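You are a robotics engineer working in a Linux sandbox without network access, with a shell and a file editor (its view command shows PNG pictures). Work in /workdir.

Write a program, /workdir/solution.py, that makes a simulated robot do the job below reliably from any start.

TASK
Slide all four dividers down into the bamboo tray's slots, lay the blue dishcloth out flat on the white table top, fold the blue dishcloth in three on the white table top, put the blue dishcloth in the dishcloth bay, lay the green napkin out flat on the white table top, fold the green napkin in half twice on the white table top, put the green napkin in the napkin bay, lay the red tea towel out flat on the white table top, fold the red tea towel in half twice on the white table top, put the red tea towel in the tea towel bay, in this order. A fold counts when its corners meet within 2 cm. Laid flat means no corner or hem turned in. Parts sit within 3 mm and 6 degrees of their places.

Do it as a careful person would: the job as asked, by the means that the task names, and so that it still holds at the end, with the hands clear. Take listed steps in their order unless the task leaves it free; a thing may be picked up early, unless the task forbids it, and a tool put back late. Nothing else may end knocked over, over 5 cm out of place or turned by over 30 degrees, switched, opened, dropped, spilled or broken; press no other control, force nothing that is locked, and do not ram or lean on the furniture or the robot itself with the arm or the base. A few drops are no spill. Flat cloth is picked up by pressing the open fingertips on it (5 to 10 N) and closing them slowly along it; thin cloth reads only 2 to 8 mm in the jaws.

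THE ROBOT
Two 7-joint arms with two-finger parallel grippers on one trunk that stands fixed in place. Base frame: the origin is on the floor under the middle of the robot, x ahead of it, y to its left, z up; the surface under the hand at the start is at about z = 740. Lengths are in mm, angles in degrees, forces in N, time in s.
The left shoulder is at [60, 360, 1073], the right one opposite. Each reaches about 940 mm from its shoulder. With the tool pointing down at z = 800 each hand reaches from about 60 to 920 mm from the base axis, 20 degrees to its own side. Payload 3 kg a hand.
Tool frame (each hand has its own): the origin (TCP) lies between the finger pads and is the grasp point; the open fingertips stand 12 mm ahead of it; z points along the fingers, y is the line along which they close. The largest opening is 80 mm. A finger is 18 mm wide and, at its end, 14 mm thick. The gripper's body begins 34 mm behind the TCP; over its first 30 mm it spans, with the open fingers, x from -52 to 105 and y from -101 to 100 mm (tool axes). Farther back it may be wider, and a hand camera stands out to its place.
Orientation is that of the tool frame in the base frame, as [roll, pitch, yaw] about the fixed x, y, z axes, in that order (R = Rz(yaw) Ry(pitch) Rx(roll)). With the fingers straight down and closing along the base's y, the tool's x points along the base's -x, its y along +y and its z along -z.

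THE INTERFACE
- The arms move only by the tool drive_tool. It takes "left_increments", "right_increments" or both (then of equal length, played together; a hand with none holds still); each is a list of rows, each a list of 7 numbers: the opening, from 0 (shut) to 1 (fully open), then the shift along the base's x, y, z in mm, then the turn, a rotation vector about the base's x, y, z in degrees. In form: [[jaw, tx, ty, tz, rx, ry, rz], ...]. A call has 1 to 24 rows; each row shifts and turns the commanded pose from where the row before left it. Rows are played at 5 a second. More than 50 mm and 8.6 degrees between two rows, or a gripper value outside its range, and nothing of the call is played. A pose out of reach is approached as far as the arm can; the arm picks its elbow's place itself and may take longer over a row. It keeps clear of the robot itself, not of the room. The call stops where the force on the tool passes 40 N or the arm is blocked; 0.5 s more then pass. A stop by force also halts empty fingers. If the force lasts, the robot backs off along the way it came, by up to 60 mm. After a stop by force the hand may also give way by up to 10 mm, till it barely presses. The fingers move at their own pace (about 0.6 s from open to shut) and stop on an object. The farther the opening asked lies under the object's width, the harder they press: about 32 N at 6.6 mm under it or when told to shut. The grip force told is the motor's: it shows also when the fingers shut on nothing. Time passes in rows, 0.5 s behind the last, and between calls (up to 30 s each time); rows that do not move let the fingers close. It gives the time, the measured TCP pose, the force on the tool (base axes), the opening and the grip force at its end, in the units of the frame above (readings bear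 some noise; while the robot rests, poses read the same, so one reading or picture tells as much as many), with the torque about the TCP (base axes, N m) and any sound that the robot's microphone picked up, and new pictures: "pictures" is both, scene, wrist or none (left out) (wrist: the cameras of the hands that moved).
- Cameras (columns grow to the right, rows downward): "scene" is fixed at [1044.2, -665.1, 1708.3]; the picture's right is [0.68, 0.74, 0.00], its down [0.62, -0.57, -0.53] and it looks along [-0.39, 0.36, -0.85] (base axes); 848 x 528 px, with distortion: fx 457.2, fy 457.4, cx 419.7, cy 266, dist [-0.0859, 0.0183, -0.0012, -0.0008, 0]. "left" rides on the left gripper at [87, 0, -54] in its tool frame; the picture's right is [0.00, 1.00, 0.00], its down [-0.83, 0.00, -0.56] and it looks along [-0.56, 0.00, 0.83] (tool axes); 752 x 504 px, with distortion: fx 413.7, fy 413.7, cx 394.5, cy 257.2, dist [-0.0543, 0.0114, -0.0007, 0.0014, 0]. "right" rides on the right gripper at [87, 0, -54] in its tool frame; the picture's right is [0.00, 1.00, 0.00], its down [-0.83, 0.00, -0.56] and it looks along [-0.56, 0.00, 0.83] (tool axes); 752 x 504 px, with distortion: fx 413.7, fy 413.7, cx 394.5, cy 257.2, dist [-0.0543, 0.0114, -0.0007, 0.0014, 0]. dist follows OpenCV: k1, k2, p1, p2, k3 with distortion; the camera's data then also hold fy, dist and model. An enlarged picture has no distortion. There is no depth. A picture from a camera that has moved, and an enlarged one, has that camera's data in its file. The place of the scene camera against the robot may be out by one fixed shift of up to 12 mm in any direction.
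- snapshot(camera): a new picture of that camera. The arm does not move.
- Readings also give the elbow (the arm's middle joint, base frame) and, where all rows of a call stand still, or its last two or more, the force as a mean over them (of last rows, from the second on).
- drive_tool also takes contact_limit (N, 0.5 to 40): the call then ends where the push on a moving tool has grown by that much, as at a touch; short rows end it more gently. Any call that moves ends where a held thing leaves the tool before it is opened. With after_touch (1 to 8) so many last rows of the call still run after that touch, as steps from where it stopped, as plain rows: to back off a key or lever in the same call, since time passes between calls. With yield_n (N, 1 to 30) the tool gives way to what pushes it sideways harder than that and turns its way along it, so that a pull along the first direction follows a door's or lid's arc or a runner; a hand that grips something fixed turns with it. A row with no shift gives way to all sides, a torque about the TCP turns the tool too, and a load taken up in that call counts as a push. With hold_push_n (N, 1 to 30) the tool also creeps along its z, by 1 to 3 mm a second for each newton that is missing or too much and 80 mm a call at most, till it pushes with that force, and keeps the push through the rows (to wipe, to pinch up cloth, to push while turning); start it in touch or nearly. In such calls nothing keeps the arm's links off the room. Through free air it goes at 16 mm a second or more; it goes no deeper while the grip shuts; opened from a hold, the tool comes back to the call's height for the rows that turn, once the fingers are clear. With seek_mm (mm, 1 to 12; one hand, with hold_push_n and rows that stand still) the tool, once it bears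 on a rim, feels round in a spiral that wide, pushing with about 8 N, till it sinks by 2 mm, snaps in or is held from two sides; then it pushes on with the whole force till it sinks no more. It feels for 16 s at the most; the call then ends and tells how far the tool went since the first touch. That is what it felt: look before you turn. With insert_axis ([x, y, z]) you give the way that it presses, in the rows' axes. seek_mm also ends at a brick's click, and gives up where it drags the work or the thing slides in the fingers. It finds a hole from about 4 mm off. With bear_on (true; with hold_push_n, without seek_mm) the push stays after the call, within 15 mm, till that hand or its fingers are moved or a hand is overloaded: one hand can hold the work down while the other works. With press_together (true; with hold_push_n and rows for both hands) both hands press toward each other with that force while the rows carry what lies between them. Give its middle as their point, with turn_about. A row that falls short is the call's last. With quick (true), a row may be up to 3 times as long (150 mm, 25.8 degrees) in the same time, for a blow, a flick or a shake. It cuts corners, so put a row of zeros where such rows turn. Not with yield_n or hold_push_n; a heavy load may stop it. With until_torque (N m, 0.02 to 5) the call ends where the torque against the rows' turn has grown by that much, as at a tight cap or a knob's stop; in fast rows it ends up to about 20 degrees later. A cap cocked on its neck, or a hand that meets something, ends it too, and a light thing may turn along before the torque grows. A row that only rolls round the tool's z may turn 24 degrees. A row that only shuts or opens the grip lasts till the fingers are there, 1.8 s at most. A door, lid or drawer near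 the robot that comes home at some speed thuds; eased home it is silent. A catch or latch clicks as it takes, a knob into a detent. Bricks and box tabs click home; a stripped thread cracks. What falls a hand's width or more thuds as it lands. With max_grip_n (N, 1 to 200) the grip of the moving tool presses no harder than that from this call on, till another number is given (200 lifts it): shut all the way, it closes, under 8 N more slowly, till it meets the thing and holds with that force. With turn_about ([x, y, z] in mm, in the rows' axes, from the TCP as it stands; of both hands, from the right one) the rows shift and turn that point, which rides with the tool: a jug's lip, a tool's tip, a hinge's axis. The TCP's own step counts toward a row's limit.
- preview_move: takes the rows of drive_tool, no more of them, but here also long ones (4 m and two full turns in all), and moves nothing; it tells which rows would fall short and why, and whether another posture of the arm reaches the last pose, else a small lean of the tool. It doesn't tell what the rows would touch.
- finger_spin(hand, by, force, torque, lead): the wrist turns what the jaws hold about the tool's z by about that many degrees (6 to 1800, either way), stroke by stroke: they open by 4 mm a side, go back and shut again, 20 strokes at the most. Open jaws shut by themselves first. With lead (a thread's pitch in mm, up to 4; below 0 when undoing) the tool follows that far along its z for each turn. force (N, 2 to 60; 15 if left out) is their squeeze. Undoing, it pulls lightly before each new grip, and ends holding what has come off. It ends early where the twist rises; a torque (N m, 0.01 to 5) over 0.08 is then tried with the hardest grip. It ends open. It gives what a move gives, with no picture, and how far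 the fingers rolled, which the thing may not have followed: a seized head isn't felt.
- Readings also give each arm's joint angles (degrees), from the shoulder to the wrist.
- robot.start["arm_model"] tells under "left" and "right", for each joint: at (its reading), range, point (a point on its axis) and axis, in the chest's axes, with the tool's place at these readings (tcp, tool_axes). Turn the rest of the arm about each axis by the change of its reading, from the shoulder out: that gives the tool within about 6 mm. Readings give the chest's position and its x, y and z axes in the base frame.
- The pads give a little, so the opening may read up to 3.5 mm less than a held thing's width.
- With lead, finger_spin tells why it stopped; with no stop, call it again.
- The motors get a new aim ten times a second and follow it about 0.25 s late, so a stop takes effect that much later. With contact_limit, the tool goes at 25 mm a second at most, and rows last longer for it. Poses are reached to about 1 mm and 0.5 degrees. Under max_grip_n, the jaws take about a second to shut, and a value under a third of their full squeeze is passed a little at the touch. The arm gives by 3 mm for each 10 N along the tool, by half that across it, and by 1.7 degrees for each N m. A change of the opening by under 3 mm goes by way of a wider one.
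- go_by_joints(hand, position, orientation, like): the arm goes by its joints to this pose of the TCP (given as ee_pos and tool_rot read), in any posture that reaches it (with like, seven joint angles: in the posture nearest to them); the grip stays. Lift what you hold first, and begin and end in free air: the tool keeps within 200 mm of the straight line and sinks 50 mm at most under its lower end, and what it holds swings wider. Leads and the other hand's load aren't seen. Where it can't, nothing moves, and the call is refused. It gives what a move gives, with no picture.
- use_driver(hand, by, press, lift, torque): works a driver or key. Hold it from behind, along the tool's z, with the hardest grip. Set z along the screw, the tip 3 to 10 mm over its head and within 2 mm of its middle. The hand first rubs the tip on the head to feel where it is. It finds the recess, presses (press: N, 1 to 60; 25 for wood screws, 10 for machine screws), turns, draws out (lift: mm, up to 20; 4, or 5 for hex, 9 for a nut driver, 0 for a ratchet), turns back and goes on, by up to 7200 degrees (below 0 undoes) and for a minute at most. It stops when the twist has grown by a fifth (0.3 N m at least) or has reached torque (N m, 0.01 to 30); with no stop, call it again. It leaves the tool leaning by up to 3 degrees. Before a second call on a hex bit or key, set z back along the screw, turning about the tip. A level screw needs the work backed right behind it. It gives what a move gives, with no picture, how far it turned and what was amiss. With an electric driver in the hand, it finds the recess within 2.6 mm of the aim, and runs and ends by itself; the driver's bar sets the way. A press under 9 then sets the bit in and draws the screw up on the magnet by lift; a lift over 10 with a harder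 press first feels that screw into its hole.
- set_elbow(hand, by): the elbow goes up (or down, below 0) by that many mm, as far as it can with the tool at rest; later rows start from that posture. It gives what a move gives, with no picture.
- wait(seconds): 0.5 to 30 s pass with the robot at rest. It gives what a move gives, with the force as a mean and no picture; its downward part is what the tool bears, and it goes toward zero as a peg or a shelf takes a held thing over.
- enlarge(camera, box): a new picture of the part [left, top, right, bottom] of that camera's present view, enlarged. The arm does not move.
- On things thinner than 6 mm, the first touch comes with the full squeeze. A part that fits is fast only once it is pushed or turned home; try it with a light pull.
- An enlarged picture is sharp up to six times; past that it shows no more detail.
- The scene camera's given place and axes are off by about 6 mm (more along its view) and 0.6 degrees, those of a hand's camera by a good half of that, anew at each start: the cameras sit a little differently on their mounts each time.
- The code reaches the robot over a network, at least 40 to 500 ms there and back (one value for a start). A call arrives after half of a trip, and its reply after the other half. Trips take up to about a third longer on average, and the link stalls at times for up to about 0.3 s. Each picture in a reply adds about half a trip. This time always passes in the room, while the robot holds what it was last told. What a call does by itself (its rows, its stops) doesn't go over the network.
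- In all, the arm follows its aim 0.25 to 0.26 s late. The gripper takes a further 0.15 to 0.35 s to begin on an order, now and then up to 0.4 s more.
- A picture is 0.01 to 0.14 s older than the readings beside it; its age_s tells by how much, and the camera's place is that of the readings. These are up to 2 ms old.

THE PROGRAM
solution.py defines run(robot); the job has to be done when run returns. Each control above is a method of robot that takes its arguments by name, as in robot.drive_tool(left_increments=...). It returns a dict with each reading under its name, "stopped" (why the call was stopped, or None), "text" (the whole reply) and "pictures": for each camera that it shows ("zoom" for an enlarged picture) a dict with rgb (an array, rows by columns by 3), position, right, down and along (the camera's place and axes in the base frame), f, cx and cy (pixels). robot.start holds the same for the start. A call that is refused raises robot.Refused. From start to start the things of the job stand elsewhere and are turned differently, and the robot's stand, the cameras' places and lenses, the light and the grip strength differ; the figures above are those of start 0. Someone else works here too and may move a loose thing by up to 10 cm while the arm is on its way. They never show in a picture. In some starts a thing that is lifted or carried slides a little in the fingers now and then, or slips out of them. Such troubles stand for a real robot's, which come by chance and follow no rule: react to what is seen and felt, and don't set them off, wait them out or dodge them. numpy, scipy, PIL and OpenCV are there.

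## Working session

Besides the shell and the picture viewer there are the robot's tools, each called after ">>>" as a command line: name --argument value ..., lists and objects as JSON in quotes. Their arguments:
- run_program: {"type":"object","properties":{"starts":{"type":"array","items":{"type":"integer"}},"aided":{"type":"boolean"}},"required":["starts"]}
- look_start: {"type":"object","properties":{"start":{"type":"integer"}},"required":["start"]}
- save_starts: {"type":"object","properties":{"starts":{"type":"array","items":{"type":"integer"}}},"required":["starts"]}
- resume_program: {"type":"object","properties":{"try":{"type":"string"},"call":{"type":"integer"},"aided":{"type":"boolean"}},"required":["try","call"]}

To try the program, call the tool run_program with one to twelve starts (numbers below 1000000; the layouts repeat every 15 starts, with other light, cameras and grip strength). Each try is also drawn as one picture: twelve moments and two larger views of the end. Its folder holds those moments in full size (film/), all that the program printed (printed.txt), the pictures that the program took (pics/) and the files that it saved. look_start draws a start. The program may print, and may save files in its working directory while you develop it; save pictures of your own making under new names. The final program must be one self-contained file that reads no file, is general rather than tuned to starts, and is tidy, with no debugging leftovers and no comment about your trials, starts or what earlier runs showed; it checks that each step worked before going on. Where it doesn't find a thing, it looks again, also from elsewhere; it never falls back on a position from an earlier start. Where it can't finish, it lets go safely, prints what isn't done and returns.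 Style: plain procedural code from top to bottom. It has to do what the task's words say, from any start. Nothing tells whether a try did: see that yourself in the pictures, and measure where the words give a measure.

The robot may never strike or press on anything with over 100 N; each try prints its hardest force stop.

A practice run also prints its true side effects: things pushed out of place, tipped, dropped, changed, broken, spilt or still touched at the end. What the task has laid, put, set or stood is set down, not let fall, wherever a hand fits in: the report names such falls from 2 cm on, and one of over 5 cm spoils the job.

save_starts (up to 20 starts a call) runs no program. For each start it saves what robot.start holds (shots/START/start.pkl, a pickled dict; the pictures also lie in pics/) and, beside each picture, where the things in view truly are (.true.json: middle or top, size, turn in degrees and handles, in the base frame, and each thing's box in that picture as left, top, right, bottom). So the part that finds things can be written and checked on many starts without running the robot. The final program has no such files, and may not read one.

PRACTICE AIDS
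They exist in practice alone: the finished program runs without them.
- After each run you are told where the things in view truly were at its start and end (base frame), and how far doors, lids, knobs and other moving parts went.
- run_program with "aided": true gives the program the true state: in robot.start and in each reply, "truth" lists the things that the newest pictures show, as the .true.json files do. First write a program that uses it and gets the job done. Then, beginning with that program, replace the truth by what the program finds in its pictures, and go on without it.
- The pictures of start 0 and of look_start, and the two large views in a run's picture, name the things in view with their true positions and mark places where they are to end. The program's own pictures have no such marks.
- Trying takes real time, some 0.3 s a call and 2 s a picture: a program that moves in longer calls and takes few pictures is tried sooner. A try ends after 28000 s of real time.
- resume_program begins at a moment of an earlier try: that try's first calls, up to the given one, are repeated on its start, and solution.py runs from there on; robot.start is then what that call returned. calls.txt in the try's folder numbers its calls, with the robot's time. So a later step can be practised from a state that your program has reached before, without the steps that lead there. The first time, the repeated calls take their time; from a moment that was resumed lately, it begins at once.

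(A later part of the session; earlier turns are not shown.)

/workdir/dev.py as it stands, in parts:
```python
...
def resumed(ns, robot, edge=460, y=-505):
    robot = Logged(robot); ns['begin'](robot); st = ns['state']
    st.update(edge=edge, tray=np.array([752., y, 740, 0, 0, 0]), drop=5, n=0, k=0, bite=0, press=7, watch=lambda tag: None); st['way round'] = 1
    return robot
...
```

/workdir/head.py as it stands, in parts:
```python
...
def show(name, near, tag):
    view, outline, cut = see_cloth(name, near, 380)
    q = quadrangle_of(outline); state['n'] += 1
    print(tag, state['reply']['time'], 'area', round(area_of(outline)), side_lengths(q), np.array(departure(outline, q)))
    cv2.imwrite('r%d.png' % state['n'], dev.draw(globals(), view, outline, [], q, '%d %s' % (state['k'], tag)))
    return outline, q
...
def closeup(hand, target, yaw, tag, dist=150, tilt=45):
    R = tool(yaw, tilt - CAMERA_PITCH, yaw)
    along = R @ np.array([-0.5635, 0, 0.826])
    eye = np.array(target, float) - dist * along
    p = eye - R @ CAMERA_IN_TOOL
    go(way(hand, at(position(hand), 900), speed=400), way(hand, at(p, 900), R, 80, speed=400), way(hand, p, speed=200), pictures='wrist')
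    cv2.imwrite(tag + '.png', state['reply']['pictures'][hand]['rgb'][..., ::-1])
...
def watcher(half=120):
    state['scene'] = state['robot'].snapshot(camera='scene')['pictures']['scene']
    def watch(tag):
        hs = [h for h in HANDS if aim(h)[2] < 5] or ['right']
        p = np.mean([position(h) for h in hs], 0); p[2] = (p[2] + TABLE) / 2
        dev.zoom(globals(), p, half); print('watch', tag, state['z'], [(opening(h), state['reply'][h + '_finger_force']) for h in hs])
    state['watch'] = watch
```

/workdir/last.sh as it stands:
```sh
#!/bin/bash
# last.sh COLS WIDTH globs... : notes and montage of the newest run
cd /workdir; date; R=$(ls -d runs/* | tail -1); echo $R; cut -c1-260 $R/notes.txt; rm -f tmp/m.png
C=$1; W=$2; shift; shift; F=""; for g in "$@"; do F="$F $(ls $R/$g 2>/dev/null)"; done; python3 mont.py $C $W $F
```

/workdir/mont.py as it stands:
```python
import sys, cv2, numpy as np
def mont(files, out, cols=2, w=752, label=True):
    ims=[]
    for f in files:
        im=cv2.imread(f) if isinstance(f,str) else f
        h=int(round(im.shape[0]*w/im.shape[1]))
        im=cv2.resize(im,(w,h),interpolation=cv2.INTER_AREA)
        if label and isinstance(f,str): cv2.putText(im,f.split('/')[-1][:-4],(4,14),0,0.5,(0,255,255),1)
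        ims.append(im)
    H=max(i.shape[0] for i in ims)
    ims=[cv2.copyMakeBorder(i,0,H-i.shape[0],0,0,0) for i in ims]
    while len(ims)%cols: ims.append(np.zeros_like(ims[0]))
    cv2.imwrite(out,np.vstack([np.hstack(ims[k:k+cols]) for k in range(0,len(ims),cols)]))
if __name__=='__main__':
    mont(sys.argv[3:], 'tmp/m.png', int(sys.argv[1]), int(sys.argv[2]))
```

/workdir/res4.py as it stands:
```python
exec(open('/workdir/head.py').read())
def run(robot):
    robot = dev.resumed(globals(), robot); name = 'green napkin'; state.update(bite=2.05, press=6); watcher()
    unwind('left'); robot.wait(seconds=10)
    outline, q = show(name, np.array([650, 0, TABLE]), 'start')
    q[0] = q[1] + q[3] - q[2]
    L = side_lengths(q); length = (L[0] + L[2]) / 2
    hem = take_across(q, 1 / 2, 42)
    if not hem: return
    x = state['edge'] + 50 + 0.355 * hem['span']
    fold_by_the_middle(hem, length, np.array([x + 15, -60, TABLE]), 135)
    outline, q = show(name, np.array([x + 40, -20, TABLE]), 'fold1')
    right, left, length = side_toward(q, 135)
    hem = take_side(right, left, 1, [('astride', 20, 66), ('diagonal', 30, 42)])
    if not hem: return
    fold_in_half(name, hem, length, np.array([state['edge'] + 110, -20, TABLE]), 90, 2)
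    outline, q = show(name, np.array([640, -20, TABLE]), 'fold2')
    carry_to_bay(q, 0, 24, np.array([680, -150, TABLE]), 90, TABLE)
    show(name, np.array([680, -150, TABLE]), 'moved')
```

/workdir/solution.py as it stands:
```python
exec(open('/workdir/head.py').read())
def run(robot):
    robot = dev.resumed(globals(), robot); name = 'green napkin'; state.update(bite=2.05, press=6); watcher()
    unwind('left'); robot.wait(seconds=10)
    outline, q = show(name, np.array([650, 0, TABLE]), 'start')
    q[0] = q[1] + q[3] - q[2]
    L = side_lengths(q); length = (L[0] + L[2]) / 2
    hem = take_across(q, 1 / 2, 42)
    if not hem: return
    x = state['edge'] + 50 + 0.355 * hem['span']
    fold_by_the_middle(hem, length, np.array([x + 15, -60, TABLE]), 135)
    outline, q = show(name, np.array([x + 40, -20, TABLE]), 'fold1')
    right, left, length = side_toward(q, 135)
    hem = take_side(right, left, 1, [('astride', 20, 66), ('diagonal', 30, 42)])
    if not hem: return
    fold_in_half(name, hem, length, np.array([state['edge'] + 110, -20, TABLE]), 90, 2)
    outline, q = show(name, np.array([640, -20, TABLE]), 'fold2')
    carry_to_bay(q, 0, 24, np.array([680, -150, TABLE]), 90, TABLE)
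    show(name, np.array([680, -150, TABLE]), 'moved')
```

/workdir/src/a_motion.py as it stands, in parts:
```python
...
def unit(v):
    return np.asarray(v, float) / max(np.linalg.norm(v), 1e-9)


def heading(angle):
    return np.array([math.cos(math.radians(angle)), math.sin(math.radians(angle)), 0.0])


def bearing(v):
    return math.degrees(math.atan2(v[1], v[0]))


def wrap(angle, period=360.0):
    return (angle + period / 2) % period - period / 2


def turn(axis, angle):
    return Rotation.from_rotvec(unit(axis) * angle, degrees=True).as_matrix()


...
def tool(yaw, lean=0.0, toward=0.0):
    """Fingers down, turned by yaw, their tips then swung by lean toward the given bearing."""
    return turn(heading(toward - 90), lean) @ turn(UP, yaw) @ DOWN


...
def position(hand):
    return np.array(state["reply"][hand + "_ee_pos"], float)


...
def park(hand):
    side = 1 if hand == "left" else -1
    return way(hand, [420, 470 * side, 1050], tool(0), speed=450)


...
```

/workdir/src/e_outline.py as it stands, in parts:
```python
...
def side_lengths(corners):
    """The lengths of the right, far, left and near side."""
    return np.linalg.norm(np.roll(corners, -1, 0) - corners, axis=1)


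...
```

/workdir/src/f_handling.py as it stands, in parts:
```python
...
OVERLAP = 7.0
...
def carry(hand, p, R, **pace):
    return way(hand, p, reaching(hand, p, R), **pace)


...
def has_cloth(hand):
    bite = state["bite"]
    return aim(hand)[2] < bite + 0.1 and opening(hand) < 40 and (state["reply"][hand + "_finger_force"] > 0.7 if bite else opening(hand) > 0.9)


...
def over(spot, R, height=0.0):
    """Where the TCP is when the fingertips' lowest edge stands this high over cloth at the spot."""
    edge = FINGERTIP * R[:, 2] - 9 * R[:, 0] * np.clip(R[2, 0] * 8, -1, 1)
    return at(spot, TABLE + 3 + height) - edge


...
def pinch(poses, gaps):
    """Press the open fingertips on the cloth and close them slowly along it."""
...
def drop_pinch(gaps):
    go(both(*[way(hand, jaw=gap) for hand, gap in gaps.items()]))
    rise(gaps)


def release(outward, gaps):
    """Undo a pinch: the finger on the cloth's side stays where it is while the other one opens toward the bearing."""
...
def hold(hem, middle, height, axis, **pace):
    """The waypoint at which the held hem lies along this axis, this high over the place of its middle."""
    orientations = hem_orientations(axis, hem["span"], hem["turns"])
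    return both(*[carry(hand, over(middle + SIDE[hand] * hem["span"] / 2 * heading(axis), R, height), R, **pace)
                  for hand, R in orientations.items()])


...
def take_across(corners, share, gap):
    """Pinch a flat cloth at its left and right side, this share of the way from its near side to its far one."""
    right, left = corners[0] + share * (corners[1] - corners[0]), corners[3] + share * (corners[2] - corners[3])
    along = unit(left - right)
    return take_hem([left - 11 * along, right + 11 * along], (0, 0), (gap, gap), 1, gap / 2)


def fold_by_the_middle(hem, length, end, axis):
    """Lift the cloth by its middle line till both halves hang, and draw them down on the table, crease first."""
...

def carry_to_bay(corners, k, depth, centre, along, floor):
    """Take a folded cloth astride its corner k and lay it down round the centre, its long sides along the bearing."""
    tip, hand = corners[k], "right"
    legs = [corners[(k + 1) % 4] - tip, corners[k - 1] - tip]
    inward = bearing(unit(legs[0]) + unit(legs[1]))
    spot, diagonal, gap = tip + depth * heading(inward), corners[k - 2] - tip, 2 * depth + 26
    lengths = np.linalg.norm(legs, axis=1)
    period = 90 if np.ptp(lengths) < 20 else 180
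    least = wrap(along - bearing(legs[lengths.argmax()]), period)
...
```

View /workdir/tmp/m.png

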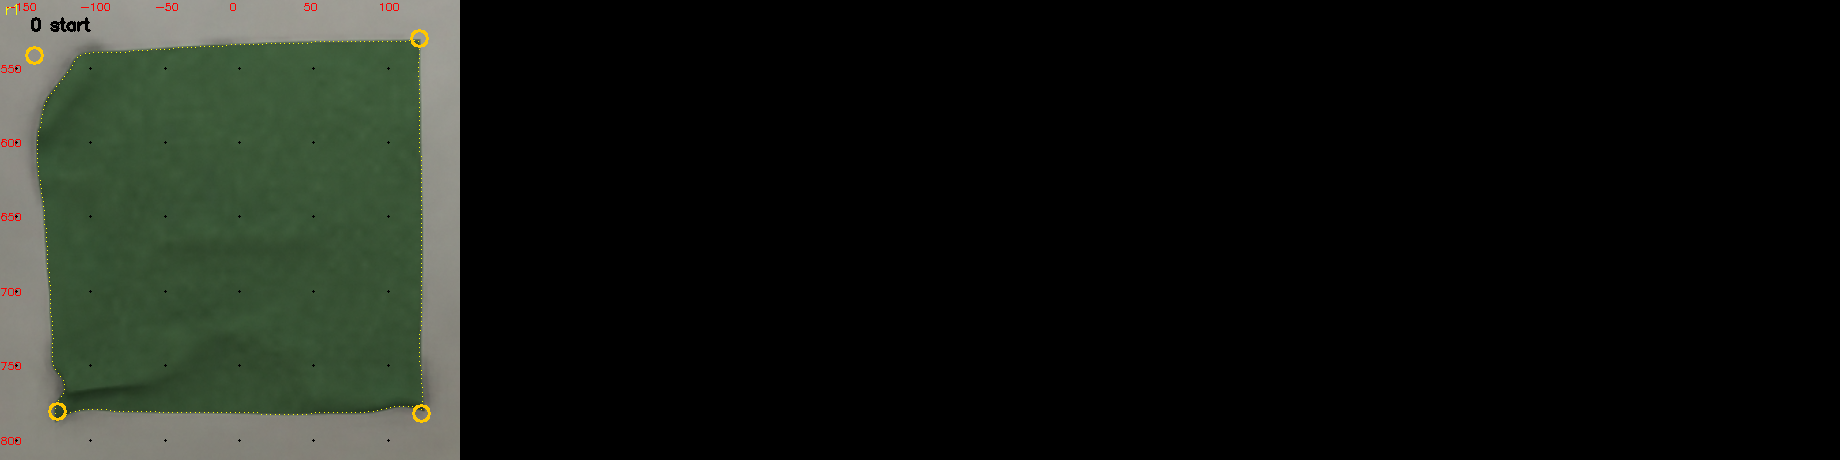

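```bash
cd /workdir; sed -i 's/bite=2.05/bite=0/' res4.py; cp res4.py solution.py
```

```text
(no output)
```

>>> resume_program --try "runs/016_start82" --call 56

```text
start 82: the program ran to its end; ended at 256 s after 46 calls; force stops 4, the hardest at 40 N; side effects: none; picture: runs/022_start82/film.png
truly, at the start (base frame, mm): tray divider middle [542.0, -163.0, 760.0], turned -100.0 degrees; tray divider middle [637.0, -81.0, 760.0], turned -93.0 degrees; tray divider middle [835.0, -141.0, 760.0], turned -89.0 degrees; tray divider middle [715.0, -115.0, 760.0], turned -91.0 degrees; blue dishcloth middle [554.0, 134.0, 755.0]; white table top top [820.0, -150.0, 740.0], turned -90.0 degrees; dishcloth bay top [575.0, -505.0, 745.0], turned -90.0 degrees; green napkin middle [803.0, 166.0, 759.0]; napkin bay top [725.0, -505.0, 745.0], turned -90.0 degrees; red tea towel middle [648.0, 387.0, 761.0]; tea towel bay top [902.0, -505.0, 745.0], turned -90.0 degrees; bamboo drawer tray middle [752.0, -505.0, 763.0], turned -90.0 degrees
truly, at the end (base frame, mm): tray divider middle [565.0, -718.0, 772.0], turned 178.0 degrees; tray divider middle [573.0, -695.0, 771.0], turned 178.0 degrees; tray divider middle [575.0, -674.0, 761.0], turned 179.0 degrees; blue dishcloth middle [795.0, -543.0, 770.0]; white table top top [820.0, -150.0, 740.0], turned -90.0 degrees; dishcloth bay top [576.0, -505.0, 745.0], turned -90.0 degrees; green napkin middle [697.0, -166.0, 755.0]; napkin bay top [726.0, -505.0, 745.0], turned -90.0 degrees; red tea towel middle [648.0, 387.0, 761.0]; tea towel bay top [902.0, -505.0, 745.0], turned -90.0 degrees
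```

```bash
cd /workdir; ./last.sh 4 460 'r?.png' 'z*.png'
```

```text
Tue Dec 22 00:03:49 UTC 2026
runs/022_start82
[3] start 165.8 area 61114 [238.75 244.52 252.28 258.89] [16.84 24.59]
[3] unwind left [58.3, -68.8, -60.9, 145.4, -54.5, 87.9, 28.6]
[8] pinch [42, 42] 0 [753.6   6.4 753.6   7.5] [753.7   5.8   9.8  26.4 753.6   5.2   1.7  30. ] 3.4
[10] watch lifted 1 [(2.2, 2.7), (1.7, 30.3)]
[14] fold1 192.2 area 33533 [146.15 251.23 119.67 261.59] [ 8.44 12.04]
[19] pinch [66, 42] 1 [754.3   6.9 755.5   5.9] [754.3   6.8   2.8   9.5 756.    6.5   2.2  29.7] 4.1
[21] watch lifted 2 [(2.9, 9.2), (2.2, 29.8)]
[23] watch over 3 [(2.9, 8.6), (2.2, 29.9)]
[23] lower [None, None]
[25] watch down 4 [(2.9, 9.0), (2.2, 30.2)]
[28] fold2 223.6 area 20431 [172.68 167.74 138.72 106.3 ] [17.88 26.06]
[34] pinch [74] 2 [752.3   5. ] [752.1   1.6   3.    6. ] 3.6
[37] watch hung 5 [(3.0, 5.8)]
[39] watch touch 6 [(3.0, 5.8)]
[41] watch half 7 [(3.0, 6.0)]
[43] watch down 8 [(3.0, 5.6)]
[46] moved 255.7 area 21519 [129.6  165.71 108.94 209.62] [12.6   9.34]
```

View /workdir/tmp/m.png

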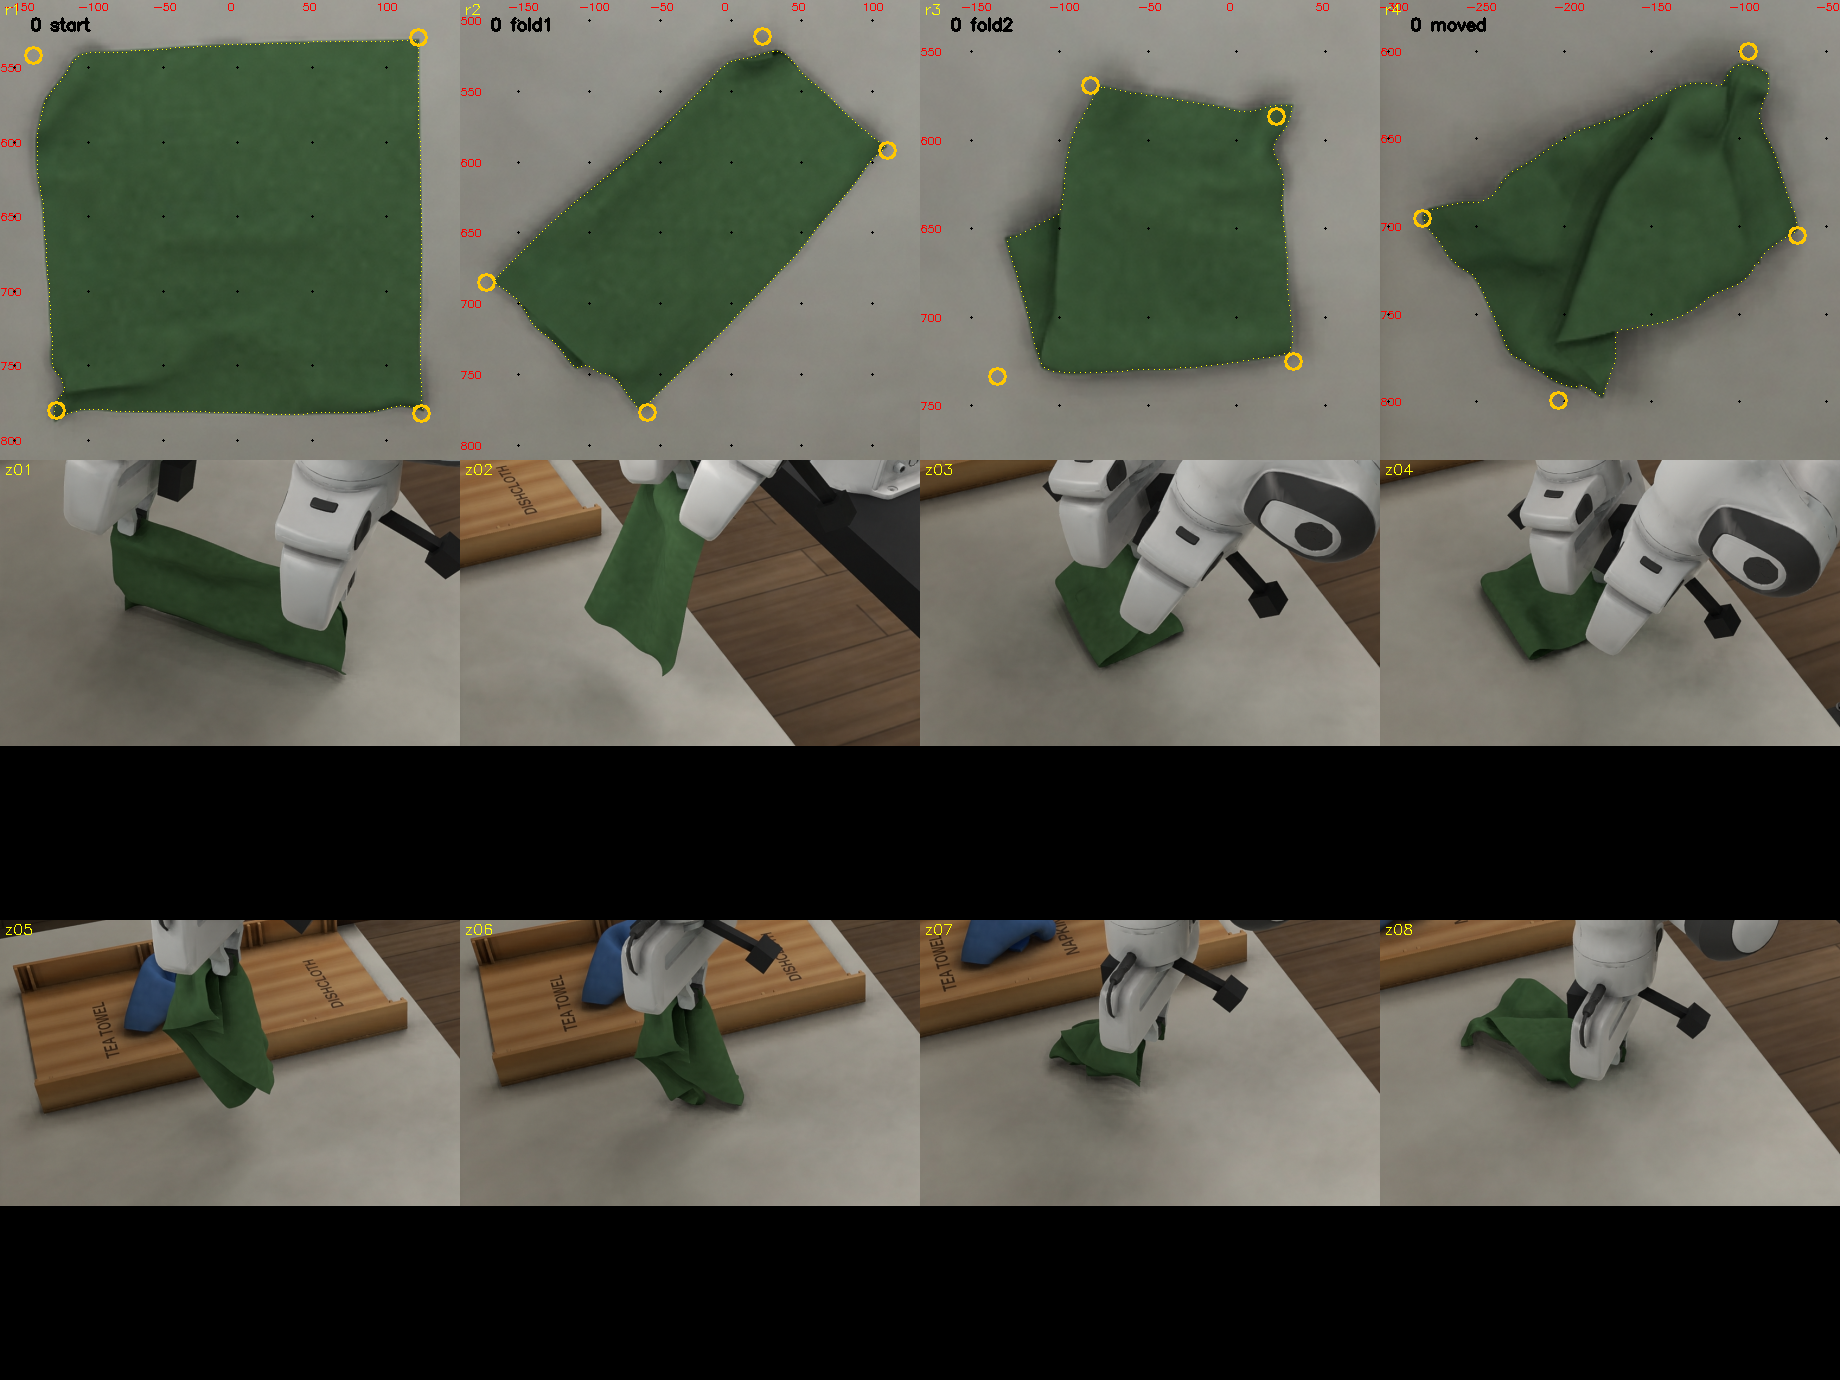

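```bash
cd /workdir; sed -n 66,72p runs/022_start82/calls.txt; cat > res5.py <<'EOF'
exec(open('/workdir/head.py').read())
def run(robot):
    robot = dev.resumed(globals(), robot); name = 'green napkin'; state.update(bite=0, press=8); watcher(90)
    outline, q = show(name, np.array([650, -20, TABLE]), 'start')
    q = np.roll(q, 1, 0); print(q)
    hem = take_across(q, 1 / 2, 50)
    if not hem: return
    go(hold(hem, hem['middle'], 50, hem['axis'], speed=100), pictures='wrist')
    for h in HANDS: cv2.imwrite('h%s.png' % h, state['reply']['pictures'][h]['rgb'][..., ::-1])
    fold_by_the_middle(hem, 250, np.array([600, -20, TABLE]), 90)
    outline, q = show(name, np.array([640, -20, TABLE]), 'fold2')
    closeup('right', q.mean(0), 90, 'c1', 220); closeup('left', q.mean(0), -90, 'c2', 220) if go(park('right')) else 0
EOF
cp res5.py solution.py
```

```text
66 183.4 s enlarge
67 186.6 s drive_tool
68 188.7 s drive_tool
69 190.2 s drive_tool
70 192.2 s drive_tool
71 197.0 s drive_tool
72 198.6 s drive_tool
```

>>> resume_program --try "runs/022_start82" --call 70

```text
start 82: the program ran to its end; ended at 214 s after 12 calls; force stops 0; side effects: none; picture: runs/023_start82/film.png
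truly, at the start (base frame, mm): tray divider middle [542.0, -163.0, 760.0], turned -100.0 degrees; tray divider middle [637.0, -81.0, 760.0], turned -93.0 degrees; tray divider middle [835.0, -141.0, 760.0], turned -89.0 degrees; tray divider middle [715.0, -115.0, 760.0], turned -91.0 degrees; blue dishcloth middle [554.0, 134.0, 755.0]; white table top top [820.0, -150.0, 740.0], turned -90.0 degrees; dishcloth bay top [575.0, -505.0, 745.0], turned -90.0 degrees; green napkin middle [803.0, 166.0, 759.0]; napkin bay top [725.0, -505.0, 745.0], turned -90.0 degrees; red tea towel middle [648.0, 387.0, 761.0]; tea towel bay top [902.0, -505.0, 745.0], turned -90.0 degrees; bamboo drawer tray middle [752.0, -505.0, 763.0], turned -90.0 degrees
truly, at the end (base frame, mm): tray divider middle [565.0, -718.0, 772.0], turned 178.0 degrees; tray divider middle [573.0, -695.0, 771.0], turned 178.0 degrees; tray divider middle [575.0, -674.0, 761.0], turned 179.0 degrees; blue dishcloth middle [795.0, -543.0, 770.0]; white table top top [820.0, -150.0, 740.0], turned -90.0 degrees; dishcloth bay top [576.0, -505.0, 745.0], turned -90.0 degrees; green napkin middle [638.0, -30.0, 743.0]; napkin bay top [726.0, -505.0, 745.0], turned -90.0 degrees; red tea towel middle [648.0, 387.0, 761.0]; tea towel bay top [902.0, -505.0, 745.0], turned -90.0 degrees
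```

```bash
cd /workdir; ./last.sh 4 460 'r?.png' 'z*.png' 'h*.png' 'c?.png'
```

```text
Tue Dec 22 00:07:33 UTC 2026
runs/023_start82
[2] start 194.1 area 33970 [265.41 143.15 251.7  121.39] [7.11 6.45]
[2] [[ 584.42  108.77  742.  ]
 [ 503.1    18.64  742.  ]
 [ 687.27 -172.49  742.  ]
 [ 773.05  -57.89  742.  ]]
[4] short [ 20.   5.  29.  53.  77. 101. 125. 150. 174. 198. 222. 246. 270. 276. 281.] 3
[5] short [  6.  23.  47.  71.  95. 119. 144. 168. 192. 216. 240. 264. 270. 275.] 2
[10] pinch [50, 50] 0 [865.2   1.2 847.5  -1.6] [862.9   1.8   0.3  22.  844.9  -0.8   0.   22.8] 1.8
```

View /workdir/tmp/m.png

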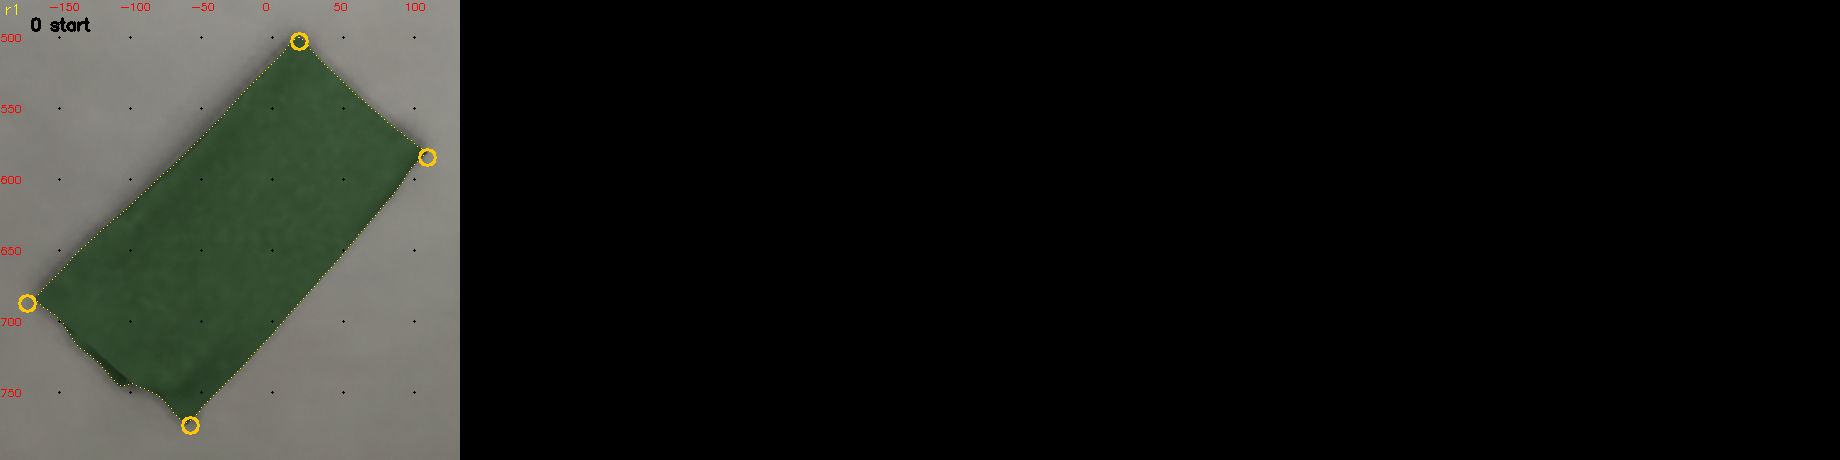

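```bash
cd /workdir; cat >> src/e_outline.py <<'EOF'


def seen_along(corners, direction):
    """The same corners, beginning with the side that runs most nearly along this bearing."""
    sides = np.roll(corners, -1, 0) - corners
    return np.roll(corners, -np.argmax(sides @ heading(direction) / side_lengths(corners)), 0)
EOF
sed -i 's/q = np.roll(q, 1, 0); print(q)/q = seen_along(q, -45)/' res5.py; cp res5.py solution.py
```

```text
(no output)
```

>>> resume_program --try "runs/022_start82" --call 70

```text
start 82: the program ran to its end; ended at 238 s after 17 calls; force stops 0; side effects: none; picture: runs/024_start82/film.png
truly, at the start (base frame, mm): tray divider middle [542.0, -163.0, 760.0], turned -100.0 degrees; tray divider middle [637.0, -81.0, 760.0], turned -93.0 degrees; tray divider middle [835.0, -141.0, 760.0], turned -89.0 degrees; tray divider middle [715.0, -115.0, 760.0], turned -91.0 degrees; blue dishcloth middle [554.0, 134.0, 755.0]; white table top top [820.0, -150.0, 740.0], turned -90.0 degrees; dishcloth bay top [575.0, -505.0, 745.0], turned -90.0 degrees; green napkin middle [803.0, 166.0, 759.0]; napkin bay top [725.0, -505.0, 745.0], turned -90.0 degrees; red tea towel middle [648.0, 387.0, 761.0]; tea towel bay top [902.0, -505.0, 745.0], turned -90.0 degrees; bamboo drawer tray middle [752.0, -505.0, 763.0], turned -90.0 degrees
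truly, at the end (base frame, mm): tray divider middle [562.0, -712.0, 746.0], turned 177.0 degrees; tray divider middle [565.0, -718.0, 772.0], turned 178.0 degrees; tray divider middle [573.0, -695.0, 771.0], turned 178.0 degrees; tray divider middle [575.0, -674.0, 761.0], turned 179.0 degrees; blue dishcloth middle [795.0, -543.0, 770.0]; white table top top [820.0, -150.0, 740.0], turned -90.0 degrees; dishcloth bay top [576.0, -505.0, 745.0], turned -90.0 degrees; green napkin middle [640.0, -26.0, 745.0]; napkin bay top [726.0, -505.0, 745.0], turned -90.0 degrees; red tea towel middle [648.0, 387.0, 761.0]; tea towel bay top [902.0, -505.0, 745.0], turned -90.0 degrees; bamboo drawer tray middle [752.0, -505.0, 763.0], turned -90.0 degrees
```

```bash
cd /workdir; ./last.sh 4 460 'r?.png' 'z*.png' 'h*.png' 'c?.png'
```

```text
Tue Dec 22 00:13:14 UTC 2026
runs/024_start82
[2] start 194.1 area 33966 [265.48 142.97 251.64 121.76] [7.37 6.8 ]
[7] pinch [50, 50] 0 [754.9   9.7 755.3   9.2] [755.    9.2   5.4   5.8 755.6   7.    8.4   3.3] 8.2
[10] watch lifted 1 [(4.9, 4.0), (1.8, 22.6)]
[14] fold2 227.4 area 16738 [132.21 125.59 145.74 125.86] [18.63 18.63]
```

View /workdir/tmp/m.png

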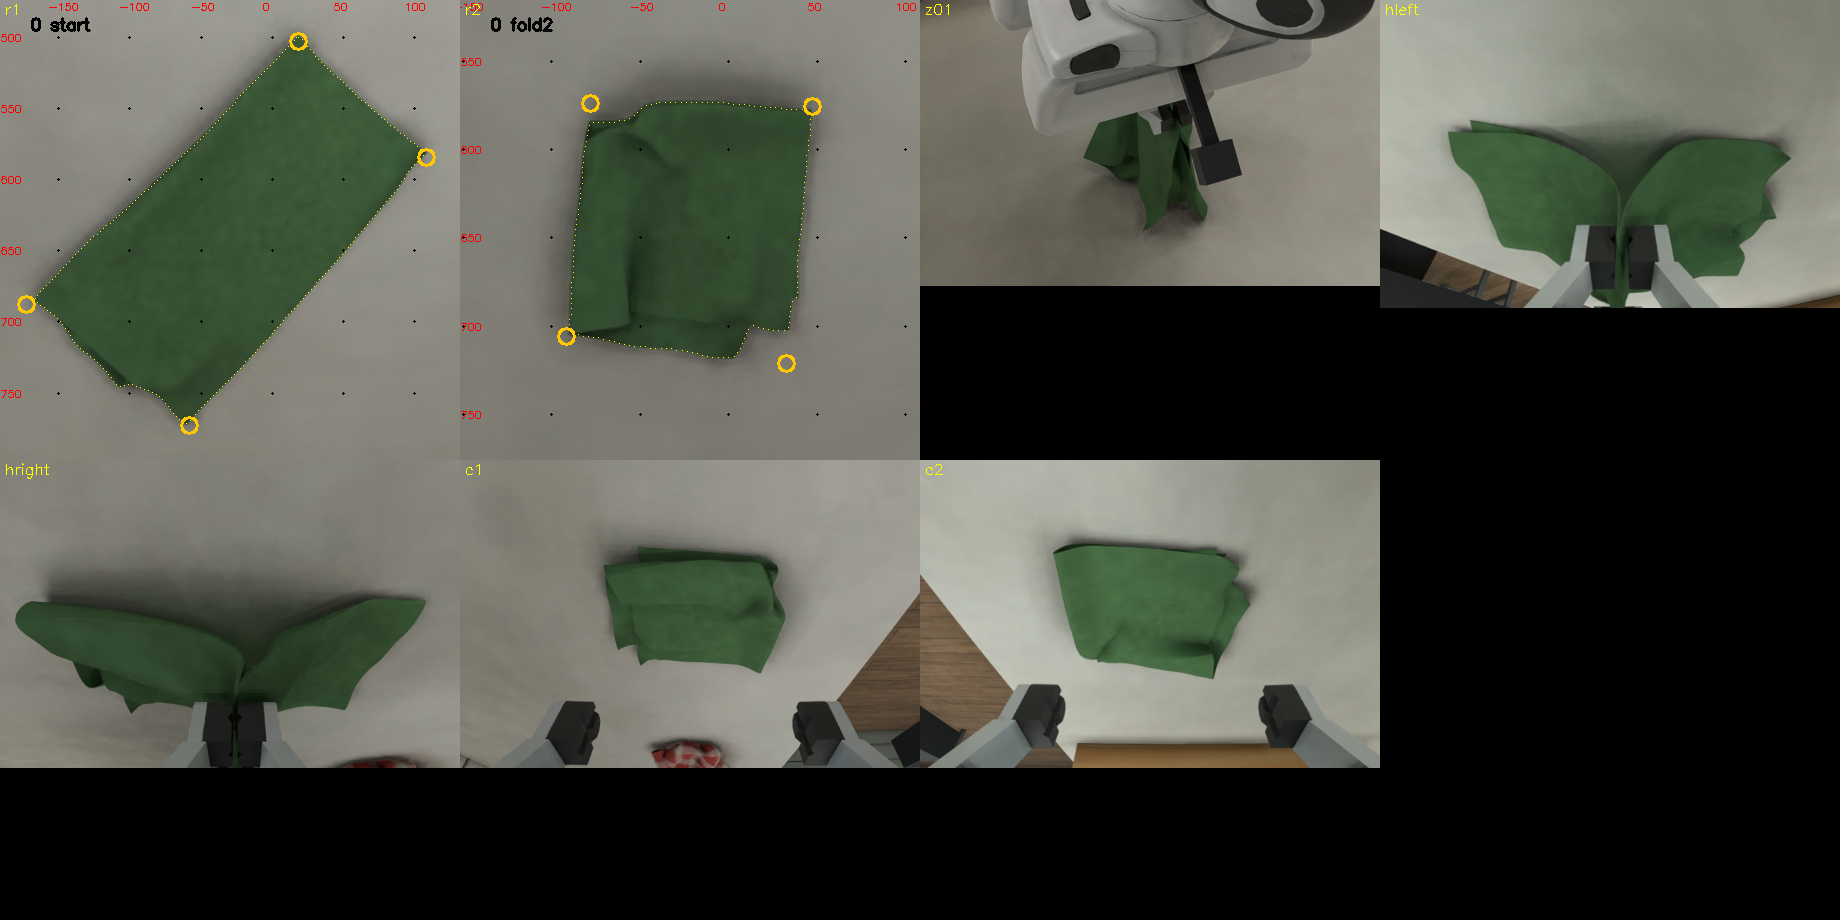

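```bash
cd /workdir; python3 - <<'EOF'
s=open('src/f_handling.py').read()
s=s[:s.index('def carry_to_bay')]+'''def carry_to_bay(corners, gap, centre, along, floor, room):
    """Pinch a folded cloth near its first side and lay it down round the centre, that side across the bearing."""
    hand, edge, across = "right", (corners[0] + corners[1]) / 2, (corners[2] + corners[3] - corners[0] - corners[1]) / 2
    inward, length, taken = bearing(across), np.linalg.norm(across), gap + OVERLAP
    spot, free = edge + (taken - gap / 2) * heading(inward), length - taken
    choices = [(wrap(inward + flip - 90) + 90, wrap(along - inward, 180) + n) for flip in (-90, 90) for n in (-180, 0, 180)]
    yaw, spin = min(choices, key=lambda c: max(abs(c[0] - 90), abs(c[0] + c[1] - 90)) + abs(c[0] + c[1]) / 10)
    if not pinch({hand: (spot, tool(yaw))}, {hand: gap}):
        return drop_pinch({hand: gap})
    u, R = heading(inward + spin), tool(yaw + spin)
    end, far = at(centre, TABLE) - (length / 2 - taken) * u, free + min((room - length) / 2 - 12, 30)

    def place(s, height, **pace):
        return carry(hand, over(end + s * u, R, floor - TABLE + height), R, **pace)

    go(carry(hand, over(spot + 0.3 * free * heading(inward), tool(yaw), 0.75 * free), tool(yaw), speed=120),
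       carry(hand, over(spot + 0.5 * free * heading(inward), tool(yaw), free + 75), tool(yaw), speed=120),
       place(far, free + 75, speed=200), place(far, free + 75, rows=4))
    state["watch"]("hung")
    if has_cloth(hand):
        go(place(far, free + 5, speed=120), place(0.5 * far, 0.5 * free, speed=100), place(-12, 24, speed=100))
        state["watch"]("half")
        go(place(0, 8, speed=40))
        state["watch"]("down")
        if state["spread"]:
            go(way(hand, rows=5), hold_push_n=3)
            go(way(hand, aim(hand)[0] - gap / 2 * u, jaw=gap, rows=8), hold_push_n=3)
            return rise([hand])
    release({hand: inward + spin + 180}, {hand: gap})
'''
open('src/f_handling.py','w').write(s)
EOF
cat > res6.py <<'EOF'
exec(open('/workdir/head.py').read())
def run(robot):
    robot = dev.resumed(globals(), robot); name = 'green napkin'; state.update(bite=0, press=8); watcher(70)
    outline, q = show(name, np.array([650, -20, TABLE]), 'start')
    q = seen_along(q, -90); state['spread'] = True
    carry_to_bay(q, 46, np.array([660, -60, TABLE]), 90, TABLE, 296)
    outline, q = show(name, np.array([660, -60, TABLE]), 'moved')
    d = [l for l in open('calls.log')]
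    u = unit(at(state['last'] - q.mean(0), 0)) if 'last' in state else None
    q = seen_along(q, bearing(u) + 90); state['spread'] = False
    carry_to_bay(q, 46, np.array([660, -60, TABLE]), 90, TABLE, 296)
    outline, q = show(name, np.array([660, -60, TABLE]), 'moved')
    closeup('right', q.mean(0), 90, 'c1', 220)
_rise = rise
def rise(hands):
    state['last'] = position('right'); _rise(hands)
EOF
cp res6.py solution.py; sed -n 83,85p runs/024_start82/calls.txt
```

```text
83 224.9 s drive_tool
84 227.4 s drive_tool
85 231.2 s drive_tool
```

>>> resume_program --try "runs/024_start82" --call 84

```text
start 82: the program ran to its end; ended at 294 s after 31 calls; force stops 0; side effects: none; picture: runs/025_start82/film.png
truly, at the start (base frame, mm): tray divider middle [542.0, -163.0, 760.0], turned -100.0 degrees; tray divider middle [637.0, -81.0, 760.0], turned -93.0 degrees; tray divider middle [835.0, -141.0, 760.0], turned -89.0 degrees; tray divider middle [715.0, -115.0, 760.0], turned -91.0 degrees; blue dishcloth middle [554.0, 134.0, 755.0]; white table top top [820.0, -150.0, 740.0], turned -90.0 degrees; dishcloth bay top [575.0, -505.0, 745.0], turned -90.0 degrees; green napkin middle [803.0, 166.0, 759.0]; napkin bay top [725.0, -505.0, 745.0], turned -90.0 degrees; red tea towel middle [648.0, 387.0, 761.0]; tea towel bay top [902.0, -505.0, 745.0], turned -90.0 degrees; bamboo drawer tray middle [752.0, -505.0, 763.0], turned -90.0 degrees
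truly, at the end (base frame, mm): tray divider middle [565.0, -718.0, 772.0], turned 178.0 degrees; tray divider middle [573.0, -695.0, 771.0], turned 178.0 degrees; tray divider middle [575.0, -674.0, 761.0], turned 179.0 degrees; blue dishcloth middle [795.0, -543.0, 770.0]; white table top top [820.0, -150.0, 740.0], turned -90.0 degrees; green napkin middle [682.0, -26.0, 756.0]; napkin bay top [726.0, -505.0, 745.0], turned -90.0 degrees; red tea towel middle [648.0, 387.0, 761.0]; tea towel bay top [902.0, -505.0, 745.0], turned -90.0 degrees; bamboo drawer tray middle [752.0, -505.0, 763.0], turned -90.0 degrees
```

```bash
cd /workdir; ./last.sh 4 460 'r?.png' 'c?.png' 'z*.png' 
```

```text
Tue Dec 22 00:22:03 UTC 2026
runs/025_start82
[2] start 228.9 area 16953 [132.1  127.81 148.43 127.31] [20.03 19.5 ]
[6] pinch [46] 0 [754.7   7.1] [754.7   9.4   2.3  29.6] 3.9
[8] watch hung 1 [(2.3, 29.5)]
[10] watch half 2 [(2.3, 29.9)]
[12] watch down 3 [(2.3, 29.4)]
[16] moved 259.2 area 15285 [179.81 118.83 164.06 129.91] [18.4  46.94]
[20] pinch [46] 0 [754.1   6.4] [754.1   8.9   2.1  28.9] 2.9
[23] watch hung 4 [(2.1, 29.1)]
[25] watch half 5 [(2.1, 29.1)]
[27] watch down 6 [(2.1, 29.2)]
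[30] moved 289.7 area 17275 [177.41 145.94 102.78 225.04] [21.88 49.93]
```

View /workdir/tmp/m.png

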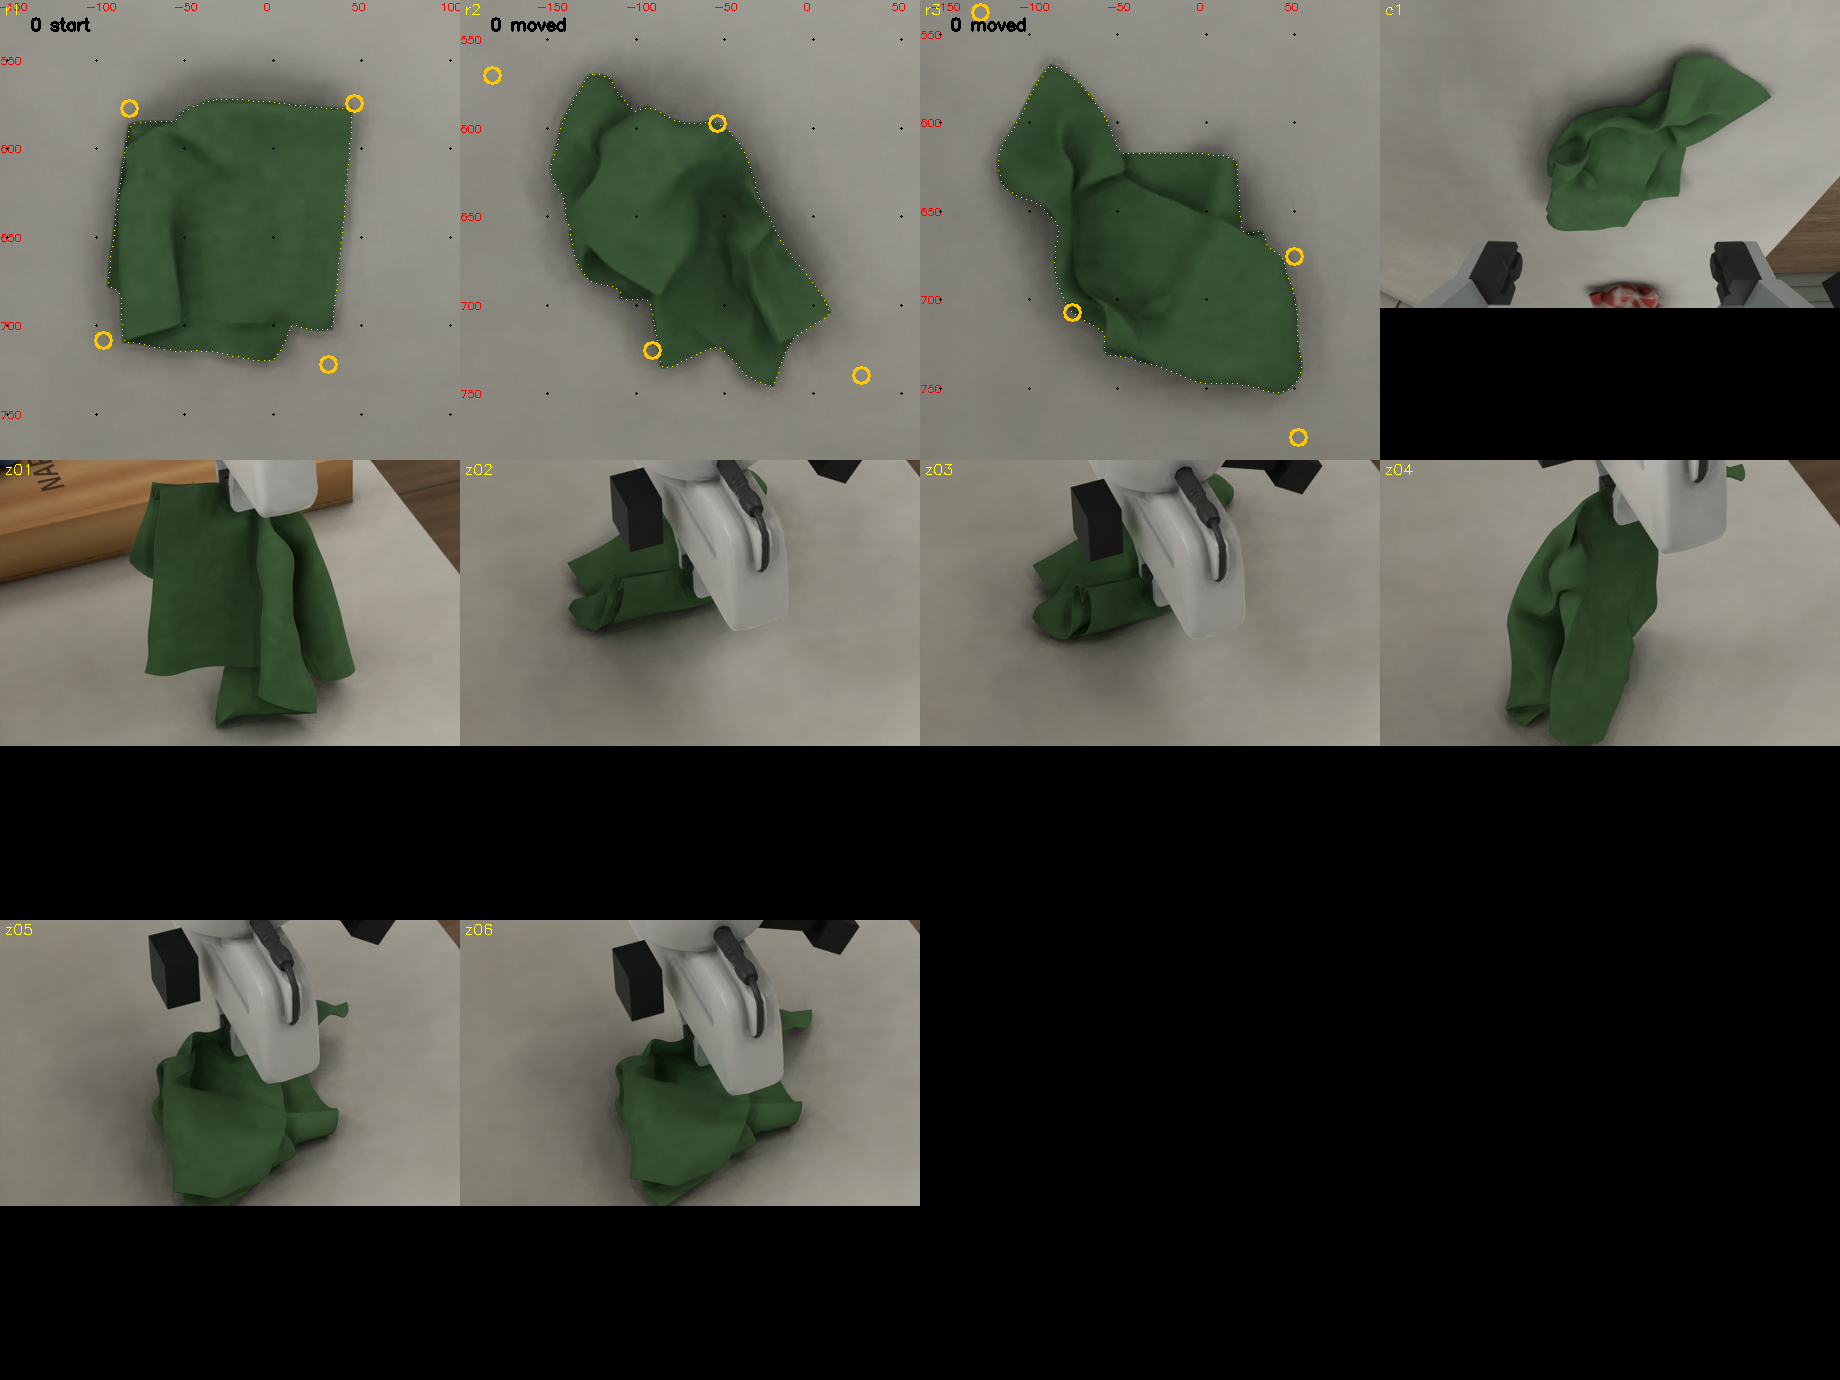

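```bash
cd /workdir; cat >> src/f_handling.py <<'EOF'


def carry_by_corner(corners, k, depth, centre, along, floor):
    """Take a folded cloth astride its corner k and lay it down round the centre, its long sides along the bearing."""
    tip, hand = corners[k], "right"
    legs = [corners[(k + 1) % 4] - tip, corners[k - 1] - tip]
    inward = bearing(unit(legs[0]) + unit(legs[1]))
    spot, diagonal, gap = tip + depth * heading(inward), corners[k - 2] - tip, min(2 * depth + 26, 80)
    lengths = np.linalg.norm(legs, axis=1)
    period = 90 if np.ptp(lengths) < 30 else 180
    least = wrap(along - bearing(legs[lengths.argmax()]), period)

    def cost(choice):
        yaw, spin = choice
        return max(abs(yaw - 60), abs(yaw + spin - 60)) + 200 * (heading(bearing(diagonal) + spin)[0] < 0)

    yaw, spin = min(((wrap(inward + flip - 60) + 60, least + n * period) for flip in (0, 180) for n in range(-2, 3)), key=cost)
    if not pinch({hand: (spot, tool(yaw))}, {hand: gap}):
        return drop_pinch({hand: gap})
    turned = turn(UP, spin)
    end, u = at(centre + turned @ (spot - corners.mean(0)), TABLE), turned @ unit(corners[k - 2] - spot)
    free, R = np.linalg.norm(corners[k - 2] - spot), tool(yaw + spin)

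    def place(s, height, **pace):
        return carry(hand, over(end + s * u, R, floor - TABLE + height), R, **pace)

    go(carry(hand, over(spot + 0.3 * (corners[k - 2] - spot), tool(yaw), 0.75 * free), tool(yaw), speed=120),
       carry(hand, over(spot + 0.5 * (corners[k - 2] - spot), tool(yaw), free + 70), tool(yaw), speed=120),
       place(0.8 * free, free + 70, speed=200), place(0.8 * free, free + 70, rows=2))
    state["watch"]("hung")
    if has_cloth(hand):
        go(place(0.8 * free, free - 5, speed=120), place(0.4 * free, free / 2, speed=100))
        state["watch"]("half")
        go(place(25, 25, speed=100), place(0, 6, speed=80))
    drop_pinch({hand: 34})
'''
EOF
sed -i '$ d' src/f_handling.py; cat > res7.py <<'EOF'
exec(open('/workdir/head.py').read())
def run(robot):
    robot = dev.resumed(globals(), robot); name = 'green napkin'; state.update(bite=0, press=8); watcher(70)
    q = np.array([[580, -80, 742], [712, -92, 742], [712, 35, 742], [575, 47, 742.]])
    carry_by_corner(q, 0, 27, np.array([660, -60, TABLE]), 90, TABLE)
    outline, q = show(name, np.array([660, -60, TABLE]), 'moved')
EOF
cp res7.py solution.py; cd tmp/x; python3 -c "exec(open('/workdir/solution.py').read())" && echo ok
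```

```text
ok
```

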